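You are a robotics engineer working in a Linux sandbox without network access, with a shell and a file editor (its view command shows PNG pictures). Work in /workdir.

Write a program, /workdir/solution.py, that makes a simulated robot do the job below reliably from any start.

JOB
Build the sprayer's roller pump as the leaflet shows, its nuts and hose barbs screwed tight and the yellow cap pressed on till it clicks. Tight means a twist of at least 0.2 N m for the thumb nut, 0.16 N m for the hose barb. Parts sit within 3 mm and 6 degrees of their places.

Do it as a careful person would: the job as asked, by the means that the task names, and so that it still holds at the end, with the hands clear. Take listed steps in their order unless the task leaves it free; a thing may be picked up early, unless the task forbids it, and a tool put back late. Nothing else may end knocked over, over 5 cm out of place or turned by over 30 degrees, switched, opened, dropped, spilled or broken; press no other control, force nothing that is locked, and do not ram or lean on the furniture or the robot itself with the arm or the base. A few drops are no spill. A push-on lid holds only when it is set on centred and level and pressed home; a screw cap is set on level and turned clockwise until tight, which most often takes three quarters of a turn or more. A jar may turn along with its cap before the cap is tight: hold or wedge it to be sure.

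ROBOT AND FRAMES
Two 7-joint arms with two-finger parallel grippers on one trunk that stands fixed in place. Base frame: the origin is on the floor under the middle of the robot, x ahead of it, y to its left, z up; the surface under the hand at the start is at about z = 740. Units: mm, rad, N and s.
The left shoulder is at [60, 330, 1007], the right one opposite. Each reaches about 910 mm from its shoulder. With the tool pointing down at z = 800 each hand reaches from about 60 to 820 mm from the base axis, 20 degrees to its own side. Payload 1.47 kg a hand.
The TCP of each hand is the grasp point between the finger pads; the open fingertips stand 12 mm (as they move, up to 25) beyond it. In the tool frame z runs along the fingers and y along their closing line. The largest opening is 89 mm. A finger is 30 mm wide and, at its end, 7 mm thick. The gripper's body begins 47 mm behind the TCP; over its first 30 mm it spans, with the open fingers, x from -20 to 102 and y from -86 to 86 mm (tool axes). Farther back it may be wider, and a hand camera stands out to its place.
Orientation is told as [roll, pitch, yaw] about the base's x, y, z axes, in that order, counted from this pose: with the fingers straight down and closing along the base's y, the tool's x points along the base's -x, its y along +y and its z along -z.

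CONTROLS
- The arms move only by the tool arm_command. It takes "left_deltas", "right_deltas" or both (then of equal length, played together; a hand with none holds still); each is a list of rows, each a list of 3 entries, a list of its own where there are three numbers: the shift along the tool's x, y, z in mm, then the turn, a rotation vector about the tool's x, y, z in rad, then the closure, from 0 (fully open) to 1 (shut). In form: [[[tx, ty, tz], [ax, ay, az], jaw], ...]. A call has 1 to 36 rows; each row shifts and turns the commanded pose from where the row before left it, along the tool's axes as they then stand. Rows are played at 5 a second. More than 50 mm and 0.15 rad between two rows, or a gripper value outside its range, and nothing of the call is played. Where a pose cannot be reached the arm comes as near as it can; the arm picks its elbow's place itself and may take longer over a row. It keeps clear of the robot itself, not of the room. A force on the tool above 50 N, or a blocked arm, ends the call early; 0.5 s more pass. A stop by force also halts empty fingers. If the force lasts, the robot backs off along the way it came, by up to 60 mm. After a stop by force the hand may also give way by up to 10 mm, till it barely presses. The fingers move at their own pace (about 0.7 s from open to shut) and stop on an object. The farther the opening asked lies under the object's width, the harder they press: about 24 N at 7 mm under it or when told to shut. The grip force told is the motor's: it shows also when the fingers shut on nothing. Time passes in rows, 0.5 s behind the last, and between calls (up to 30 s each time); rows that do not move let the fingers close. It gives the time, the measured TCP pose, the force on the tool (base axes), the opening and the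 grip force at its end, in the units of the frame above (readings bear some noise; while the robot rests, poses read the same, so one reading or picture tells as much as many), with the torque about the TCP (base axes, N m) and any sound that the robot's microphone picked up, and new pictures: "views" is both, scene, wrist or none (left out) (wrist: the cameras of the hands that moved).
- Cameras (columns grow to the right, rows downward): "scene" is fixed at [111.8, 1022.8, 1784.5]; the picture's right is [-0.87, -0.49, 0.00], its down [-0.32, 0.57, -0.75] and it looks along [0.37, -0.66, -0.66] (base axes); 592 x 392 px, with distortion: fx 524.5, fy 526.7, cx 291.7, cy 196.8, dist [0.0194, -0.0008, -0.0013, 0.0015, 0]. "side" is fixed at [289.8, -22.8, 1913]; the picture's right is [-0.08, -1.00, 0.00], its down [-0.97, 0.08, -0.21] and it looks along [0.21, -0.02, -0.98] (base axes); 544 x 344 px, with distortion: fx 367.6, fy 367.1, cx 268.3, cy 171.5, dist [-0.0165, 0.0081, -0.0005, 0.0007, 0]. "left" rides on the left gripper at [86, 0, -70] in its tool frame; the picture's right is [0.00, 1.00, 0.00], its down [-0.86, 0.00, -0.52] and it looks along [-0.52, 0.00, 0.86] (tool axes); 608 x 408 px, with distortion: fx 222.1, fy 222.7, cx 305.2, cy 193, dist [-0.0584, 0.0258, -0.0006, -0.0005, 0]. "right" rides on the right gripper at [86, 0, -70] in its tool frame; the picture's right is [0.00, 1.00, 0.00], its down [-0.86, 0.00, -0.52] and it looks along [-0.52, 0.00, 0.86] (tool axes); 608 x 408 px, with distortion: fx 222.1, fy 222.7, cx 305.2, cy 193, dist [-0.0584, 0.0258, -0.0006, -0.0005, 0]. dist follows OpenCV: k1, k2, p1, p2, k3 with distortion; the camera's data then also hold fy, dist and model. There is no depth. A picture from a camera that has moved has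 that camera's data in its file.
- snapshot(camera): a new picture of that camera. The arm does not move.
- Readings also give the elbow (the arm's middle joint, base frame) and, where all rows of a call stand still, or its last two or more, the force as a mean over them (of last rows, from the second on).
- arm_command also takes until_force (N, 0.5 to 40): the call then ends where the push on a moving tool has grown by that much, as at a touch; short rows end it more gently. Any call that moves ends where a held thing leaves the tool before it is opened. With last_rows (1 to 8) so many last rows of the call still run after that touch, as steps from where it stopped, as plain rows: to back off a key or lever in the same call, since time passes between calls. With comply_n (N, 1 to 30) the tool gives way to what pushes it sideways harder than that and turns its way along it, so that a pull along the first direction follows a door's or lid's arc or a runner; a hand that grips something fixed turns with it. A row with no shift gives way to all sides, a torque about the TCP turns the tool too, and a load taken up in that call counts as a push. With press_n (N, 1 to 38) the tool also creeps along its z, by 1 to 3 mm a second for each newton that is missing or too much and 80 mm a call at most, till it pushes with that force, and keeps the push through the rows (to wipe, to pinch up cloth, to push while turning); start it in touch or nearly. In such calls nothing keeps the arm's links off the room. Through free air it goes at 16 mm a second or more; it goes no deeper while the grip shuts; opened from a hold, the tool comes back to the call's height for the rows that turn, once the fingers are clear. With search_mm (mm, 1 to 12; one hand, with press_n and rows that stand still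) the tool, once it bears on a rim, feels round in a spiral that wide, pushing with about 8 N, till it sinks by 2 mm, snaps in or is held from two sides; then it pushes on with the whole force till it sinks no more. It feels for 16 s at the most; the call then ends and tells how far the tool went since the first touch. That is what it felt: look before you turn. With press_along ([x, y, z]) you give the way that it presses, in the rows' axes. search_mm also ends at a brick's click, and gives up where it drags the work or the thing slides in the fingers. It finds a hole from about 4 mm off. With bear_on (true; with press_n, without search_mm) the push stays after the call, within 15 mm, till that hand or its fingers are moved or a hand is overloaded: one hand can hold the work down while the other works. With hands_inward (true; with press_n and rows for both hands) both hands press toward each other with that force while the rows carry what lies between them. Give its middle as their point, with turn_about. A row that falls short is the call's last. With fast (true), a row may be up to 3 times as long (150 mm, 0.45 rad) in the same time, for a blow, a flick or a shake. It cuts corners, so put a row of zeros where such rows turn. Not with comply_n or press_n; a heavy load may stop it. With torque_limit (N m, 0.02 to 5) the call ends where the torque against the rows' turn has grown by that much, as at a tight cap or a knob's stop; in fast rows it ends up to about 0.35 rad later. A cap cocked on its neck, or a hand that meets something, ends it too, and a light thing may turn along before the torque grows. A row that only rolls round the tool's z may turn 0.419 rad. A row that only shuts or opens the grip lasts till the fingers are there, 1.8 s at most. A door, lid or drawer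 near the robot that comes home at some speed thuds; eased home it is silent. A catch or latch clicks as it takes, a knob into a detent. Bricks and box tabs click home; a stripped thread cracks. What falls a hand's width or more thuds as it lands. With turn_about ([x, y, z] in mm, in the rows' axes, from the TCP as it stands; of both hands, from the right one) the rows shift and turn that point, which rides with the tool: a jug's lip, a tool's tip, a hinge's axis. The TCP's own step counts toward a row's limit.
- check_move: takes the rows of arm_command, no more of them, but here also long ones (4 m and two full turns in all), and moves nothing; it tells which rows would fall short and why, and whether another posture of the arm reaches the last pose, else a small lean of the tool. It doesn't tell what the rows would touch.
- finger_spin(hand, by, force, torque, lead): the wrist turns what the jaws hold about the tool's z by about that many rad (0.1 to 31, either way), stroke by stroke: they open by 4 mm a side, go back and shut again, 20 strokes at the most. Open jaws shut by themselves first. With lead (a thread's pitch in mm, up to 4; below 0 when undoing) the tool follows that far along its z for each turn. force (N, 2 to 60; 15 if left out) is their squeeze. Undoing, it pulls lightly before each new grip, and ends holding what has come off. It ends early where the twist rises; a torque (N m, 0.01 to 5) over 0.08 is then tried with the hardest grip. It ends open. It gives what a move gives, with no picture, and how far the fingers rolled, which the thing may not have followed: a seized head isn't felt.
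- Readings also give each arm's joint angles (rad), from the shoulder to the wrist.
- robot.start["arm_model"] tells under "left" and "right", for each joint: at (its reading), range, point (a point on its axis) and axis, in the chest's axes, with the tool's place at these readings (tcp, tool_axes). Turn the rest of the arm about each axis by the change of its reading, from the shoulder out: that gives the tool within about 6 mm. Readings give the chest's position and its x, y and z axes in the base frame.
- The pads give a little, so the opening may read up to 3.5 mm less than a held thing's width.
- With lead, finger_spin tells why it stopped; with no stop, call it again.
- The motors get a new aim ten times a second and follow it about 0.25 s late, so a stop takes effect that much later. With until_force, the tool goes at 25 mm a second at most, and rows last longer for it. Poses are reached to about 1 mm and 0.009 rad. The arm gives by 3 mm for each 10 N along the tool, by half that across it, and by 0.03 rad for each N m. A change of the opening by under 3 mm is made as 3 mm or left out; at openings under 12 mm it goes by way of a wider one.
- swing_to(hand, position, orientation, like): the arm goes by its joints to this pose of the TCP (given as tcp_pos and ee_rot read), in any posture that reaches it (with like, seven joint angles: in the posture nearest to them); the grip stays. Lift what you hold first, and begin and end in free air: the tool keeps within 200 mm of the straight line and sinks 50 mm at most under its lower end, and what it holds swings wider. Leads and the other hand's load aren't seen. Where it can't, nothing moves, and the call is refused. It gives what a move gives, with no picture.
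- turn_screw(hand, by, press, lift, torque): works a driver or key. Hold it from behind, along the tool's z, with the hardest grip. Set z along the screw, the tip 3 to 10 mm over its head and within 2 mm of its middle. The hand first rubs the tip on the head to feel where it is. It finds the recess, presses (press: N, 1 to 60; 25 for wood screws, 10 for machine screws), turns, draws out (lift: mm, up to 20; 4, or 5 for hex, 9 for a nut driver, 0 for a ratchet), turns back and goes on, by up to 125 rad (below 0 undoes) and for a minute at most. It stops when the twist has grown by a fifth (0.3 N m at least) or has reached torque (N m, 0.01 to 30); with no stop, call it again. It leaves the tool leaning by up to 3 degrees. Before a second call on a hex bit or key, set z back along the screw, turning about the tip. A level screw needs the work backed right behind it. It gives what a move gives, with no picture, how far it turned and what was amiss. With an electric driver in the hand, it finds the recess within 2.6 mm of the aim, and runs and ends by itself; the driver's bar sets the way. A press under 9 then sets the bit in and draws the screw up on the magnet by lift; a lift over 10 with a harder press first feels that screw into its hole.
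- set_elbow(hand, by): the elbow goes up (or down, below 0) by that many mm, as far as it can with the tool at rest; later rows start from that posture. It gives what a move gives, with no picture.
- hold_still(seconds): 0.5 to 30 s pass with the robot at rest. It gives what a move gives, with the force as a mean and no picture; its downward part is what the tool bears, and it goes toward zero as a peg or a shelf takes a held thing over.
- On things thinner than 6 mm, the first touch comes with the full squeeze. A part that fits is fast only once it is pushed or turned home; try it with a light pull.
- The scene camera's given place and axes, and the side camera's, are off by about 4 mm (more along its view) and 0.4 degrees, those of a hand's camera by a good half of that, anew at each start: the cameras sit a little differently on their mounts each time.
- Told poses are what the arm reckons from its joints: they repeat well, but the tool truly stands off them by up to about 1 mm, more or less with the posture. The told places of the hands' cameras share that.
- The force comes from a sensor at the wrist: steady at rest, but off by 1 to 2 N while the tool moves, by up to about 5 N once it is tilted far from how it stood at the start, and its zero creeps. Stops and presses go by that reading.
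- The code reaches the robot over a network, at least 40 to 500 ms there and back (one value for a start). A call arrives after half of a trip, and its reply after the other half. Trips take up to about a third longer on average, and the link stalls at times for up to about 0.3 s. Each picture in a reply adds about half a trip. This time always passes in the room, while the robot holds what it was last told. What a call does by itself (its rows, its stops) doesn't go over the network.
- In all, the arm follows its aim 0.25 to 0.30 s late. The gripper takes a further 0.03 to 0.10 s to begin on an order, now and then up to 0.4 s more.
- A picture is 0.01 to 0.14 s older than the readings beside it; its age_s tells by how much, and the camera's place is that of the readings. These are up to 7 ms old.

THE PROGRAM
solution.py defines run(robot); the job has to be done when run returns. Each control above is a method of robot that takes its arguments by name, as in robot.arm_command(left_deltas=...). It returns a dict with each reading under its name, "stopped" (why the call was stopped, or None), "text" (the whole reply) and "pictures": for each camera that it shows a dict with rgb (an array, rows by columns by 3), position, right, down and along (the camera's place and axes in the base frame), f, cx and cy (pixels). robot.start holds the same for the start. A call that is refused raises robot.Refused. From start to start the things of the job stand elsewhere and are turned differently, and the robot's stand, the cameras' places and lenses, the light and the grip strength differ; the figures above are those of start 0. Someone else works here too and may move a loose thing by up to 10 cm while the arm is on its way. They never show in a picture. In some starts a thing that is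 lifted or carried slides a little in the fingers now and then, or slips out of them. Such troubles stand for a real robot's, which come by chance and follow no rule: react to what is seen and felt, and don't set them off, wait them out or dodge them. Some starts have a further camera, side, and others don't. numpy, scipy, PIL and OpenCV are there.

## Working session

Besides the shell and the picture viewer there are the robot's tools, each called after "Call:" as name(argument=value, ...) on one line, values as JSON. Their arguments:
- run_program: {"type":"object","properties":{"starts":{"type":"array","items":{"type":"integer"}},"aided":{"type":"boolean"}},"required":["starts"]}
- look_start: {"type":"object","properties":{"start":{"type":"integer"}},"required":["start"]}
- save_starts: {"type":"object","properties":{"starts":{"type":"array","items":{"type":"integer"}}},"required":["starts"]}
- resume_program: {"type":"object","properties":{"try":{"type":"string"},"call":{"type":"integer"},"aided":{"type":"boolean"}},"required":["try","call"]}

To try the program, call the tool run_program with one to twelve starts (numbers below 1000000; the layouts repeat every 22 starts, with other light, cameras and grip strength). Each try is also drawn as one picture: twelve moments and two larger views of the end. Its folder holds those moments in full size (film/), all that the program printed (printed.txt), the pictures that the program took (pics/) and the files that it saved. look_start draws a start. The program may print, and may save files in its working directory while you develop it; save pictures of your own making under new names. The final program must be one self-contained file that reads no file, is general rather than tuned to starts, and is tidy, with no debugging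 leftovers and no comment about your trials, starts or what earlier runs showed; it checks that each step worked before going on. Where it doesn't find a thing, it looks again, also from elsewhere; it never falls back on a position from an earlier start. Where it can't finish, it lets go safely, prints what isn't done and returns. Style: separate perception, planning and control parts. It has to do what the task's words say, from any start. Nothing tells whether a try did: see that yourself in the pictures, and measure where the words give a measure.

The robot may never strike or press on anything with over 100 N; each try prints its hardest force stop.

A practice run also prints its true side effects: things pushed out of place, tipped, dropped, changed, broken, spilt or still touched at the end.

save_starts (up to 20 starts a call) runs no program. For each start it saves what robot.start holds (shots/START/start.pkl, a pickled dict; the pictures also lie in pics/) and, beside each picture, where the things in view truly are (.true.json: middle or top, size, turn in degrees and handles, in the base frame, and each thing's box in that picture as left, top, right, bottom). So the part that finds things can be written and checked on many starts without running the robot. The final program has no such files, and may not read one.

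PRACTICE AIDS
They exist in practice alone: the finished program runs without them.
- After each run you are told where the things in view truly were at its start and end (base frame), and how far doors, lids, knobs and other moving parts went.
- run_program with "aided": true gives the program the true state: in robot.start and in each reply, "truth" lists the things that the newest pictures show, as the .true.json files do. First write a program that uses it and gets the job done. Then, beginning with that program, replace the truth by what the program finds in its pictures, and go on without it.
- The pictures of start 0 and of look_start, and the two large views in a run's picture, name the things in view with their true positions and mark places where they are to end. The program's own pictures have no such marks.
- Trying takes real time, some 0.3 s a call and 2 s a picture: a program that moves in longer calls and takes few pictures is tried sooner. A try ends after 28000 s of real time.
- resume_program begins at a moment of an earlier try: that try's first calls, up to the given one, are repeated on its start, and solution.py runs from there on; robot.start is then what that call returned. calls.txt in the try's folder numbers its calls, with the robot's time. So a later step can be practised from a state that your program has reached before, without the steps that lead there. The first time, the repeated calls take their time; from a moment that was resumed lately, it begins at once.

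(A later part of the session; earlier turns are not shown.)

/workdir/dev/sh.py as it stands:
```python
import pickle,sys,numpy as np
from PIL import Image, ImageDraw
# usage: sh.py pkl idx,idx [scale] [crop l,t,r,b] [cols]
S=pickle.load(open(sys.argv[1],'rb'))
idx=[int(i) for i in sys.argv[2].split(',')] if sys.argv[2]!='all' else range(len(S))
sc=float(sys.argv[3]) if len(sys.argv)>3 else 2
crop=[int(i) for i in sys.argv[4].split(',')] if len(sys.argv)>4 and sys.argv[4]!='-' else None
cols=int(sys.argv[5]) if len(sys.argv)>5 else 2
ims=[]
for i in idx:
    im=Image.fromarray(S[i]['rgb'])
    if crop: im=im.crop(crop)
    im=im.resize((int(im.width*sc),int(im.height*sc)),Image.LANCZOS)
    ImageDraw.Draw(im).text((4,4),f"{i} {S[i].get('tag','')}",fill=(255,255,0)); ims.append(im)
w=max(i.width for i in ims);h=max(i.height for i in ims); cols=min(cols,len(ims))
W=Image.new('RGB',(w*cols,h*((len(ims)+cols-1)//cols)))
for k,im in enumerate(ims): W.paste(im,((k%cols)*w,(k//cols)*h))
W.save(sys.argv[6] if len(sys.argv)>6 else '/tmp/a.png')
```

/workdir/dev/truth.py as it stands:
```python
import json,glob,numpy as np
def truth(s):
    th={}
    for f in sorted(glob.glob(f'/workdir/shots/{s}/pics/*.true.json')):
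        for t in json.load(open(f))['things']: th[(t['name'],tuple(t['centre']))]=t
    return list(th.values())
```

Call:
run_program(starts=[0,3,5,6,8,10,14,15,19,21])

```text
start 0: the program ran to its end; ended at 66 s after 43 calls; force stops 0; side effects: none; picture: runs/006_start0/film.png
truly, at the start (base frame, mm): slotted rotor middle [764.0, 334.0, 795.0], turned -160.0 degrees; pump roller middle [766.0, -271.0, 762.0], turned 100.0 degrees; pump roller middle [391.0, 24.0, 762.0], turned 70.0 degrees; pump roller middle [747.0, -327.0, 762.0], turned 88.0 degrees; pump roller middle [728.0, -378.0, 762.0], turned 104.0 degrees; pump roller middle [503.0, -284.0, 749.0], turned -82.0 degrees; pump roller middle [750.0, 21.0, 762.0], turned -135.0 degrees; pump roller middle [461.0, -340.0, 762.0], turned 64.0 degrees; pump roller middle [407.0, -143.0, 762.0], turned -173.0 degrees; end plate middle [582.0, 442.0, 752.0], turned -137.0 degrees; shaft seal middle [677.0, 303.0, 744.0], turned -121.0 degrees; pump bearing middle [664.0, 230.0, 745.0], turned -25.0 degrees; thumb nut middle [671.0, -230.0, 751.0], turned -23.0 degrees; thumb nut middle [608.0, -427.0, 751.0], turned 79.0 degrees; thumb nut middle [469.0, -132.0, 751.0], turned 97.0 degrees; thumb nut middle [837.0, -335.0, 751.0], turned -83.0 degrees
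truly, at the end (base frame, mm): slotted rotor middle [764.0, 334.0, 795.0], turned -160.0 degrees; pump roller middle [766.0, -271.0, 762.0], turned 100.0 degrees; pump roller middle [391.0, 24.0, 762.0], turned 70.0 degrees; pump roller middle [747.0, -327.0, 762.0], turned 88.0 degrees; pump roller middle [728.0, -378.0, 762.0], turned 104.0 degrees; pump roller middle [503.0, -284.0, 749.0], turned -82.0 degrees; pump roller middle [750.0, 21.0, 762.0], turned -135.0 degrees; pump roller middle [461.0, -340.0, 762.0], turned 64.0 degrees; pump roller middle [407.0, -143.0, 762.0], turned -173.0 degrees; end plate middle [582.0, 442.0, 752.0], turned -137.0 degrees; shaft seal middle [677.0, 303.0, 744.0], turned -121.0 degrees; pump bearing middle [664.0, 230.0, 745.0], turned -25.0 degrees; thumb nut middle [671.0, -230.0, 751.0], turned -23.0 degrees; thumb nut middle [608.0, -427.0, 751.0], turned 79.0 degrees; thumb nut middle [469.0, -132.0, 751.0], turned 97.0 degrees; thumb nut middle [837.0, -335.0, 751.0], turned -83.0 degrees

start 3: the program ran to its end; ended at 68 s after 43 calls; force stops 0; side effects: none; picture: runs/006_start3/film.png
truly, at the start (base frame, mm): slotted rotor middle [429.0, 292.0, 792.0], turned -167.0 degrees; pump roller middle [657.0, -178.0, 762.0], turned 48.0 degrees; pump roller middle [709.0, -231.0, 762.0], turned -75.0 degrees; pump roller middle [414.0, -67.0, 762.0], turned -100.0 degrees; pump roller middle [632.0, -301.0, 762.0], turned 96.0 degrees; pump roller middle [474.0, -191.0, 762.0], turned 129.0 degrees; pump roller middle [433.0, -300.0, 762.0], turned -5.0 degrees; pump roller middle [883.0, -169.0, 762.0], turned 3.0 degrees; pump roller middle [734.0, 4.0, 762.0], turned 45.0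 degrees; end plate middle [654.0, 487.0, 752.0], turned -153.0 degrees; shaft seal middle [675.0, 242.0, 744.0], turned 23.0 degrees; pump bearing middle [532.0, 275.0, 745.0], turned -84.0 degrees; thumb nut middle [652.0, -252.0, 751.0], turned -61.0 degrees; thumb nut middle [383.0, -194.0, 751.0], turned -34.0 degrees; thumb nut middle [744.0, -292.0, 751.0], turned 25.0 degrees; thumb nut middle [737.0, -171.0, 751.0], turned -177.0 degrees
truly, at the end (base frame, mm): slotted rotor middle [429.0, 292.0, 792.0], turned -167.0 degrees; pump roller middle [657.0, -178.0, 762.0], turned 48.0 degrees; pump roller middle [709.0, -231.0, 762.0], turned -75.0 degrees; pump roller middle [414.0, -67.0, 762.0], turned -100.0 degrees; pump roller middle [632.0, -301.0, 762.0], turned 96.0 degrees; pump roller middle [474.0, -191.0, 762.0], turned 129.0 degrees; pump roller middle [433.0, -300.0, 762.0], turned -5.0 degrees; pump roller middle [883.0, -169.0, 762.0], turned 3.0 degrees; pump roller middle [734.0, 4.0, 762.0], turned 45.0 degrees; end plate middle [654.0, 487.0, 752.0], turned -153.0 degrees; shaft seal middle [675.0, 242.0, 744.0], turned 23.0 degrees; pump bearing middle [532.0, 275.0, 745.0], turned -84.0 degrees; thumb nut middle [652.0, -252.0, 751.0], turned -61.0 degrees; thumb nut middle [383.0, -194.0, 751.0], turned -34.0 degrees; thumb nut middle [744.0, -292.0, 751.0], turned 25.0 degrees; thumb nut middle [737.0, -171.0, 751.0], turned -177.0 degrees

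start 5: the program ran to its end; ended at 68 s after 43 calls; force stops 0; side effects: none; picture: runs/006_start5/film.png
truly, at the start (base frame, mm): slotted rotor middle [653.0, 356.0, 792.0], turned 26.0 degrees; pump roller middle [728.0, -15.0, 762.0], turned 168.0 degrees; pump roller middle [644.0, -215.0, 762.0], turned -131.0 degrees; pump roller middle [444.0, 87.0, 762.0], turned 51.0 degrees; pump roller middle [424.0, -153.0, 762.0], turned -25.0 degrees; pump roller middle [482.0, -248.0, 762.0], turned 4.0 degrees; pump roller middle [663.0, -61.0, 762.0], turned -106.0 degrees; pump roller middle [711.0, 157.0, 762.0], turned 21.0 degrees; pump roller middle [647.0, -131.0, 762.0], turned 47.0 degrees; end plate middle [615.0, 554.0, 752.0], turned 59.0 degrees; shaft seal middle [367.0, 237.0, 744.0], turned 64.0 degrees; pump bearing middle [733.0, 299.0, 745.0], turned -23.0 degrees; thumb nut middle [314.0, -26.0, 751.0], turned -34.0 degrees; thumb nut middle [413.0, -7.0, 751.0], turned -82.0 degrees; thumb nut middle [823.0, -225.0, 751.0], turned -18.0 degrees; thumb nut middle [767.0, -303.0, 751.0], turned 163.0 degrees
truly, at the end (base frame, mm): slotted rotor middle [653.0, 356.0, 792.0], turned 26.0 degrees; pump roller middle [728.0, -15.0, 762.0], turned 168.0 degrees; pump roller middle [644.0, -215.0, 762.0], turned -131.0 degrees; pump roller middle [444.0, 87.0, 762.0], turned 51.0 degrees; pump roller middle [424.0, -153.0, 762.0], turned -25.0 degrees; pump roller middle [482.0, -248.0, 762.0], turned 4.0 degrees; pump roller middle [663.0, -61.0, 762.0], turned -106.0 degrees; pump roller middle [711.0, 157.0, 762.0], turned 21.0 degrees; pump roller middle [647.0, -131.0, 762.0], turned 47.0 degrees; end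 plate middle [615.0, 554.0, 752.0], turned 59.0 degrees; shaft seal middle [367.0, 237.0, 744.0], turned 64.0 degrees; pump bearing middle [733.0, 299.0, 745.0], turned -23.0 degrees; thumb nut middle [314.0, -26.0, 751.0], turned -34.0 degrees; thumb nut middle [413.0, -7.0, 751.0], turned -82.0 degrees; thumb nut middle [823.0, -225.0, 751.0], turned -18.0 degrees; thumb nut middle [767.0, -303.0, 751.0], turned 163.0 degrees

start 6: the program ran to its end; ended at 75 s after 43 calls; force stops 0; side effects: none; picture: runs/006_start6/film.png
truly, at the start (base frame, mm): slotted rotor middle [374.0, 275.0, 795.0], turned 172.0 degrees; pump roller middle [679.0, -72.0, 762.0], turned 151.0 degrees; pump roller middle [481.0, -46.0, 762.0], turned -151.0 degrees; pump roller middle [643.0, -237.0, 762.0], turned -68.0 degrees; pump roller middle [777.0, -270.0, 762.0], turned 32.0 degrees; pump roller middle [474.0, 249.0, 762.0], turned -99.0 degrees; pump roller middle [753.0, 186.0, 762.0], turned -41.0 degrees; pump roller middle [788.0, -149.0, 762.0], turned -12.0 degrees; pump roller middle [729.0, 113.0, 762.0], turned 42.0 degrees; end plate middle [582.0, 611.0, 752.0], turned 66.0 degrees; shaft seal middle [816.0, 524.0, 744.0], turned 32.0 degrees; pump bearing middle [911.0, 455.0, 745.0], turned 77.0 degrees; thumb nut middle [749.0, -98.0, 751.0], turned 93.0 degrees; thumb nut middle [595.0, -215.0, 751.0], turned -128.0 degrees; thumb nut middle [690.0, -10.0, 751.0], turned 96.0 degrees; thumb nut middle [656.0, -146.0, 751.0], turned 133.0 degrees
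truly, at the end (base frame, mm): slotted rotor middle [374.0, 275.0, 795.0], turned 172.0 degrees; pump roller middle [679.0, -72.0, 762.0], turned 151.0 degrees; pump roller middle [481.0, -46.0, 762.0], turned -151.0 degrees; pump roller middle [643.0, -237.0, 762.0], turned -68.0 degrees; pump roller middle [777.0, -270.0, 762.0], turned 32.0 degrees; pump roller middle [474.0, 249.0, 762.0], turned -99.0 degrees; pump roller middle [753.0, 186.0, 762.0], turned -41.0 degrees; pump roller middle [788.0, -149.0, 762.0], turned -12.0 degrees; pump roller middle [729.0, 113.0, 762.0], turned 42.0 degrees; end plate middle [582.0, 611.0, 752.0], turned 66.0 degrees; shaft seal middle [816.0, 524.0, 744.0], turned 32.0 degrees; pump bearing middle [911.0, 455.0, 745.0], turned 77.0 degrees; thumb nut middle [749.0, -98.0, 751.0], turned 93.0 degrees; thumb nut middle [595.0, -215.0, 751.0], turned -128.0 degrees; thumb nut middle [690.0, -10.0, 751.0], turned 96.0 degrees; thumb nut middle [656.0, -146.0, 751.0], turned 133.0 degrees

start 8: the program ran to its end; ended at 68 s after 43 calls; force stops 0; side effects: none; picture: runs/006_start8/film.png
truly, at the start (base frame, mm): slotted rotor middle [384.0, 197.0, 795.0], turned -128.0 degrees; pump roller middle [485.0, 49.0, 762.0], turned -53.0 degrees; pump roller middle [848.0, -21.0, 762.0], turned 105.0 degrees; pump roller middle [764.0, -97.0, 762.0], turned 133.0 degrees; pump roller middle [655.0, -66.0, 762.0], turned 179.0 degrees; pump roller middle [691.0, 303.0, 762.0], turned 80.0 degrees; pump roller middle [418.0, -20.0, 762.0], turned 72.0 degrees; pump roller middle [378.0, -14.0, 762.0], turned 35.0 degrees; pump roller middle [407.0, -145.0, 762.0], turned -165.0 degrees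; end plate middle [540.0, 624.0, 752.0], turned -156.0 degrees; shaft seal middle [481.0, 273.0, 744.0], turned 167.0 degrees; pump bearing middle [808.0, 578.0, 745.0], turned 89.0 degrees; thumb nut middle [722.0, 177.0, 751.0], turned 178.0 degrees; thumb nut middle [558.0, -235.0, 751.0], turned -94.0 degrees; thumb nut middle [784.0, -28.0, 751.0], turned 0.0 degrees; thumb nut middle [489.0, 115.0, 751.0], turned 149.0 degrees
truly, at the end (base frame, mm): slotted rotor middle [384.0, 197.0, 795.0], turned -128.0 degrees; pump roller middle [485.0, 49.0, 762.0], turned -53.0 degrees; pump roller middle [848.0, -21.0, 762.0], turned 105.0 degrees; pump roller middle [764.0, -97.0, 762.0], turned 133.0 degrees; pump roller middle [655.0, -66.0, 762.0], turned 179.0 degrees; pump roller middle [691.0, 303.0, 762.0], turned 80.0 degrees; pump roller middle [418.0, -20.0, 762.0], turned 72.0 degrees; pump roller middle [378.0, -14.0, 762.0], turned 35.0 degrees; pump roller middle [407.0, -145.0, 762.0], turned -165.0 degrees; end plate middle [540.0, 624.0, 752.0], turned -156.0 degrees; shaft seal middle [481.0, 273.0, 744.0], turned 167.0 degrees; pump bearing middle [808.0, 578.0, 745.0], turned 89.0 degrees; thumb nut middle [722.0, 177.0, 751.0], turned 178.0 degrees; thumb nut middle [558.0, -235.0, 751.0], turned -94.0 degrees; thumb nut middle [784.0, -28.0, 751.0], turned 0.0 degrees; thumb nut middle [489.0, 115.0, 751.0], turned 149.0 degrees

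start 10: the program ran to its end; ended at 74 s after 43 calls; force stops 0; side effects: none; picture: runs/006_start10/film.png
truly, at the start (base frame, mm): slotted rotor middle [450.0, 224.0, 792.0], turned 135.0 degrees; pump roller middle [484.0, -70.0, 762.0], turned 21.0 degrees; pump roller middle [482.0, -265.0, 762.0], turned 146.0 degrees; pump roller middle [466.0, 94.0, 762.0], turned 22.0 degrees; pump roller middle [757.0, -130.0, 762.0], turned -173.0 degrees; pump roller middle [794.0, -252.0, 762.0], turned 72.0 degrees; pump roller middle [642.0, -327.0, 762.0], turned 150.0 degrees; pump roller middle [761.0, -77.0, 762.0], turned 83.0 degrees; pump roller middle [443.0, -161.0, 762.0], turned -103.0 degrees; end plate middle [497.0, 403.0, 752.0], turned -73.0 degrees; shaft seal middle [891.0, 258.0, 744.0], turned 123.0 degrees; pump bearing middle [727.0, 192.0, 745.0], turned 43.0 degrees; thumb nut middle [750.0, -440.0, 751.0], turned -116.0 degrees; thumb nut middle [717.0, -275.0, 751.0], turned 83.0 degrees; thumb nut middle [739.0, -386.0, 751.0], turned 21.0 degrees; thumb nut middle [713.0, -180.0, 751.0], turned 164.0 degrees
truly, at the end (base frame, mm): slotted rotor middle [450.0, 224.0, 792.0], turned 135.0 degrees; pump roller middle [484.0, -70.0, 762.0], turned 21.0 degrees; pump roller middle [482.0, -265.0, 762.0], turned 146.0 degrees; pump roller middle [466.0, 94.0, 762.0], turned 22.0 degrees; pump roller middle [757.0, -130.0, 762.0], turned -173.0 degrees; pump roller middle [794.0, -252.0, 762.0], turned 72.0 degrees; pump roller middle [642.0, -327.0, 762.0], turned 150.0 degrees; pump roller middle [761.0, -77.0, 762.0], turned 83.0 degrees; pump roller middle [443.0, -161.0, 762.0], turned -103.0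 degrees; end plate middle [497.0, 403.0, 752.0], turned -73.0 degrees; shaft seal middle [891.0, 258.0, 744.0], turned 123.0 degrees; pump bearing middle [727.0, 192.0, 745.0], turned 43.0 degrees; thumb nut middle [750.0, -440.0, 751.0], turned -116.0 degrees; thumb nut middle [717.0, -275.0, 751.0], turned 83.0 degrees; thumb nut middle [739.0, -386.0, 751.0], turned 21.0 degrees; thumb nut middle [713.0, -180.0, 751.0], turned 164.0 degrees

start 14: the program ran to its end; ended at 65 s after 43 calls; force stops 0; side effects: none; picture: runs/006_start14/film.png
truly, at the start (base frame, mm): slotted rotor middle [673.0, 306.0, 795.0], turned 170.0 degrees; pump roller middle [388.0, 67.0, 762.0], turned 9.0 degrees; pump roller middle [569.0, -323.0, 762.0], turned 39.0 degrees; pump roller middle [656.0, -93.0, 762.0], turned 19.0 degrees; pump roller middle [754.0, -125.0, 762.0], turned 69.0 degrees; pump roller middle [706.0, -195.0, 762.0], turned 68.0 degrees; pump roller middle [405.0, 140.0, 762.0], turned 134.0 degrees; pump roller middle [478.0, -102.0, 762.0], turned -87.0 degrees; pump roller middle [585.0, -226.0, 766.0], turned -90.0 degrees; end plate middle [514.0, 474.0, 752.0], turned -110.0 degrees; shaft seal middle [466.0, 232.0, 744.0], turned -42.0 degrees; pump bearing middle [659.0, 484.0, 745.0], turned -122.0 degrees; thumb nut middle [687.0, -316.0, 751.0], turned 84.0 degrees; thumb nut middle [632.0, -351.0, 751.0], turned -77.0 degrees; thumb nut middle [446.0, 28.0, 751.0], turned -118.0 degrees; thumb nut middle [786.0, -237.0, 751.0], turned -80.0 degrees
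truly, at the end (base frame, mm): slotted rotor middle [673.0, 306.0, 795.0], turned 170.0 degrees; pump roller middle [388.0, 67.0, 762.0], turned 9.0 degrees; pump roller middle [569.0, -323.0, 762.0], turned 39.0 degrees; pump roller middle [656.0, -93.0, 762.0], turned 19.0 degrees; pump roller middle [754.0, -125.0, 762.0], turned 69.0 degrees; pump roller middle [706.0, -195.0, 762.0], turned 68.0 degrees; pump roller middle [405.0, 140.0, 762.0], turned 134.0 degrees; pump roller middle [478.0, -102.0, 762.0], turned -87.0 degrees; pump roller middle [585.0, -226.0, 766.0], turned -90.0 degrees; end plate middle [514.0, 474.0, 752.0], turned -110.0 degrees; shaft seal middle [466.0, 232.0, 744.0], turned -42.0 degrees; pump bearing middle [659.0, 484.0, 745.0], turned -122.0 degrees; thumb nut middle [687.0, -316.0, 751.0], turned 84.0 degrees; thumb nut middle [632.0, -351.0, 751.0], turned -77.0 degrees; thumb nut middle [446.0, 28.0, 751.0], turned -118.0 degrees; thumb nut middle [786.0, -237.0, 751.0], turned -80.0 degrees

start 15: the program ran to its end; ended at 73 s after 43 calls; force stops 0; side effects: none; picture: runs/006_start15/film.png
truly, at the start (base frame, mm): slotted rotor middle [539.0, -97.0, 803.0], turned 69.0 degrees; pump roller middle [483.0, 4.0, 762.0], turned 63.0 degrees; pump roller middle [406.0, 31.0, 762.0], turned 53.0 degrees; pump roller middle [754.0, -350.0, 762.0], turned 171.0 degrees; pump roller middle [431.0, -308.0, 762.0], turned 82.0 degrees; pump roller middle [473.0, -415.0, 762.0], turned -31.0 degrees; pump roller middle [740.0, -53.0, 762.0], turned 143.0 degrees; pump roller middle [748.0, -160.0, 762.0], turned -128.0 degrees; pump roller middle [752.0, -269.0, 762.0], turned 53.0 degrees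; end plate middle [570.0, 463.0, 752.0], turned -106.0 degrees; shaft seal middle [719.0, 88.0, 744.0], turned -155.0 degrees; pump bearing middle [671.0, 307.0, 745.0], turned 178.0 degrees; thumb nut middle [432.0, -15.0, 751.0], turned -108.0 degrees; thumb nut middle [827.0, -285.0, 751.0], turned -43.0 degrees; thumb nut middle [625.0, -412.0, 751.0], turned -118.0 degrees; thumb nut middle [528.0, -443.0, 751.0], turned 162.0 degrees
truly, at the end (base frame, mm): slotted rotor middle [539.0, -97.0, 803.0], turned 69.0 degrees; pump roller middle [483.0, 4.0, 762.0], turned 63.0 degrees; pump roller middle [406.0, 31.0, 762.0], turned 53.0 degrees; pump roller middle [754.0, -350.0, 762.0], turned 171.0 degrees; pump roller middle [431.0, -308.0, 762.0], turned 82.0 degrees; pump roller middle [473.0, -415.0, 762.0], turned -31.0 degrees; pump roller middle [740.0, -53.0, 762.0], turned 143.0 degrees; pump roller middle [748.0, -160.0, 762.0], turned -128.0 degrees; pump roller middle [752.0, -269.0, 762.0], turned 53.0 degrees; end plate middle [570.0, 463.0, 752.0], turned -106.0 degrees; shaft seal middle [719.0, 88.0, 744.0], turned -155.0 degrees; pump bearing middle [671.0, 307.0, 745.0], turned 178.0 degrees; thumb nut middle [432.0, -15.0, 751.0], turned -108.0 degrees; thumb nut middle [827.0, -285.0, 751.0], turned -43.0 degrees; thumb nut middle [625.0, -412.0, 751.0], turned -118.0 degrees; thumb nut middle [528.0, -443.0, 751.0], turned 162.0 degrees

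start 19: the program ran to its end; ended at 84 s after 43 calls; force stops 0; side effects: none; picture: runs/006_start19/film.png
truly, at the start (base frame, mm): slotted rotor middle [508.0, 212.0, 795.0], turned 138.0 degrees; pump roller middle [521.0, 81.0, 762.0], turned -55.0 degrees; pump roller middle [509.0, -73.0, 762.0], turned 166.0 degrees; pump roller middle [790.0, 8.0, 762.0], turned -89.0 degrees; pump roller middle [535.0, -307.0, 762.0], turned -100.0 degrees; pump roller middle [520.0, -163.0, 762.0], turned 179.0 degrees; pump roller middle [728.0, -168.0, 762.0], turned 168.0 degrees; pump roller middle [510.0, -21.0, 762.0], turned -150.0 degrees; pump roller middle [703.0, -387.0, 762.0], turned -171.0 degrees; end plate middle [573.0, 458.0, 752.0], turned -148.0 degrees; shaft seal middle [845.0, 390.0, 744.0], turned 62.0 degrees; pump bearing middle [716.0, 342.0, 745.0], turned -61.0 degrees; thumb nut middle [766.0, -225.0, 751.0], turned 30.0 degrees; thumb nut middle [441.0, -226.0, 751.0], turned 109.0 degrees; thumb nut middle [759.0, -293.0, 751.0], turned -10.0 degrees; thumb nut middle [408.0, -135.0, 751.0], turned 31.0 degrees
truly, at the end (base frame, mm): slotted rotor middle [508.0, 212.0, 795.0], turned 138.0 degrees; pump roller middle [521.0, 81.0, 762.0], turned -55.0 degrees; pump roller middle [509.0, -73.0, 762.0], turned 166.0 degrees; pump roller middle [790.0, 8.0, 762.0], turned -89.0 degrees; pump roller middle [535.0, -307.0, 762.0], turned -100.0 degrees; pump roller middle [520.0, -163.0, 762.0], turned 179.0 degrees; pump roller middle [728.0, -168.0, 762.0], turned 168.0 degrees; pump roller middle [510.0, -21.0, 762.0], turned -150.0 degrees; pump roller middle [703.0, -387.0, 762.0], turned -171.0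 degrees; end plate middle [573.0, 458.0, 752.0], turned -148.0 degrees; shaft seal middle [845.0, 390.0, 744.0], turned 62.0 degrees; pump bearing middle [716.0, 342.0, 745.0], turned -61.0 degrees; thumb nut middle [766.0, -225.0, 751.0], turned 30.0 degrees; thumb nut middle [441.0, -226.0, 751.0], turned 109.0 degrees; thumb nut middle [759.0, -293.0, 751.0], turned -10.0 degrees; thumb nut middle [408.0, -135.0, 751.0], turned 31.0 degrees

start 21: the program ran to its end; ended at 64 s after 43 calls; force stops 0; side effects: none; picture: runs/006_start21/film.png
truly, at the start (base frame, mm): slotted rotor middle [753.0, 396.0, 795.0], turned -90.0 degrees; pump roller middle [844.0, -348.0, 762.0], turned 25.0 degrees; pump roller middle [675.0, -227.0, 762.0], turned 33.0 degrees; pump roller middle [742.0, -192.0, 762.0], turned -136.0 degrees; pump roller middle [364.0, -192.0, 762.0], turned 3.0 degrees; pump roller middle [468.0, -204.0, 762.0], turned -10.0 degrees; pump roller middle [440.0, -356.0, 762.0], turned 170.0 degrees; pump roller middle [715.0, -127.0, 762.0], turned -57.0 degrees; pump roller middle [770.0, -409.0, 762.0], turned -158.0 degrees; end plate middle [536.0, 424.0, 752.0], turned -51.0 degrees; shaft seal middle [748.0, -72.0, 744.0], turned 21.0 degrees; pump bearing middle [726.0, 121.0, 745.0], turned -170.0 degrees; thumb nut middle [820.0, -232.0, 751.0], turned -54.0 degrees; thumb nut middle [747.0, 22.0, 751.0], turned 6.0 degrees; thumb nut middle [473.0, -48.0, 751.0], turned 167.0 degrees; thumb nut middle [749.0, -265.0, 751.0], turned 159.0 degrees
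truly, at the end (base frame, mm): slotted rotor middle [753.0, 396.0, 795.0], turned -90.0 degrees; pump roller middle [844.0, -348.0, 762.0], turned 25.0 degrees; pump roller middle [675.0, -227.0, 762.0], turned 33.0 degrees; pump roller middle [742.0, -192.0, 762.0], turned -136.0 degrees; pump roller middle [364.0, -192.0, 762.0], turned 3.0 degrees; pump roller middle [468.0, -204.0, 762.0], turned -10.0 degrees; pump roller middle [440.0, -356.0, 762.0], turned 170.0 degrees; pump roller middle [715.0, -127.0, 762.0], turned -57.0 degrees; pump roller middle [770.0, -409.0, 762.0], turned -158.0 degrees; end plate middle [536.0, 424.0, 752.0], turned -51.0 degrees; shaft seal middle [748.0, -72.0, 744.0], turned 21.0 degrees; pump bearing middle [726.0, 121.0, 745.0], turned -170.0 degrees; thumb nut middle [820.0, -232.0, 751.0], turned -54.0 degrees; thumb nut middle [747.0, 22.0, 751.0], turned 6.0 degrees; thumb nut middle [473.0, -48.0, 751.0], turned 167.0 degrees; thumb nut middle [749.0, -265.0, 751.0], turned 159.0 degrees
```

```bash
cd /workdir
cat runs/006_start*/printed.txt; python3 dev/sh.py runs/006_start6/shots.pkl 2,4,5,6,8,10,14,15,16 0.85 - 3 /tmp/a.png
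```

```text
(no output)
```

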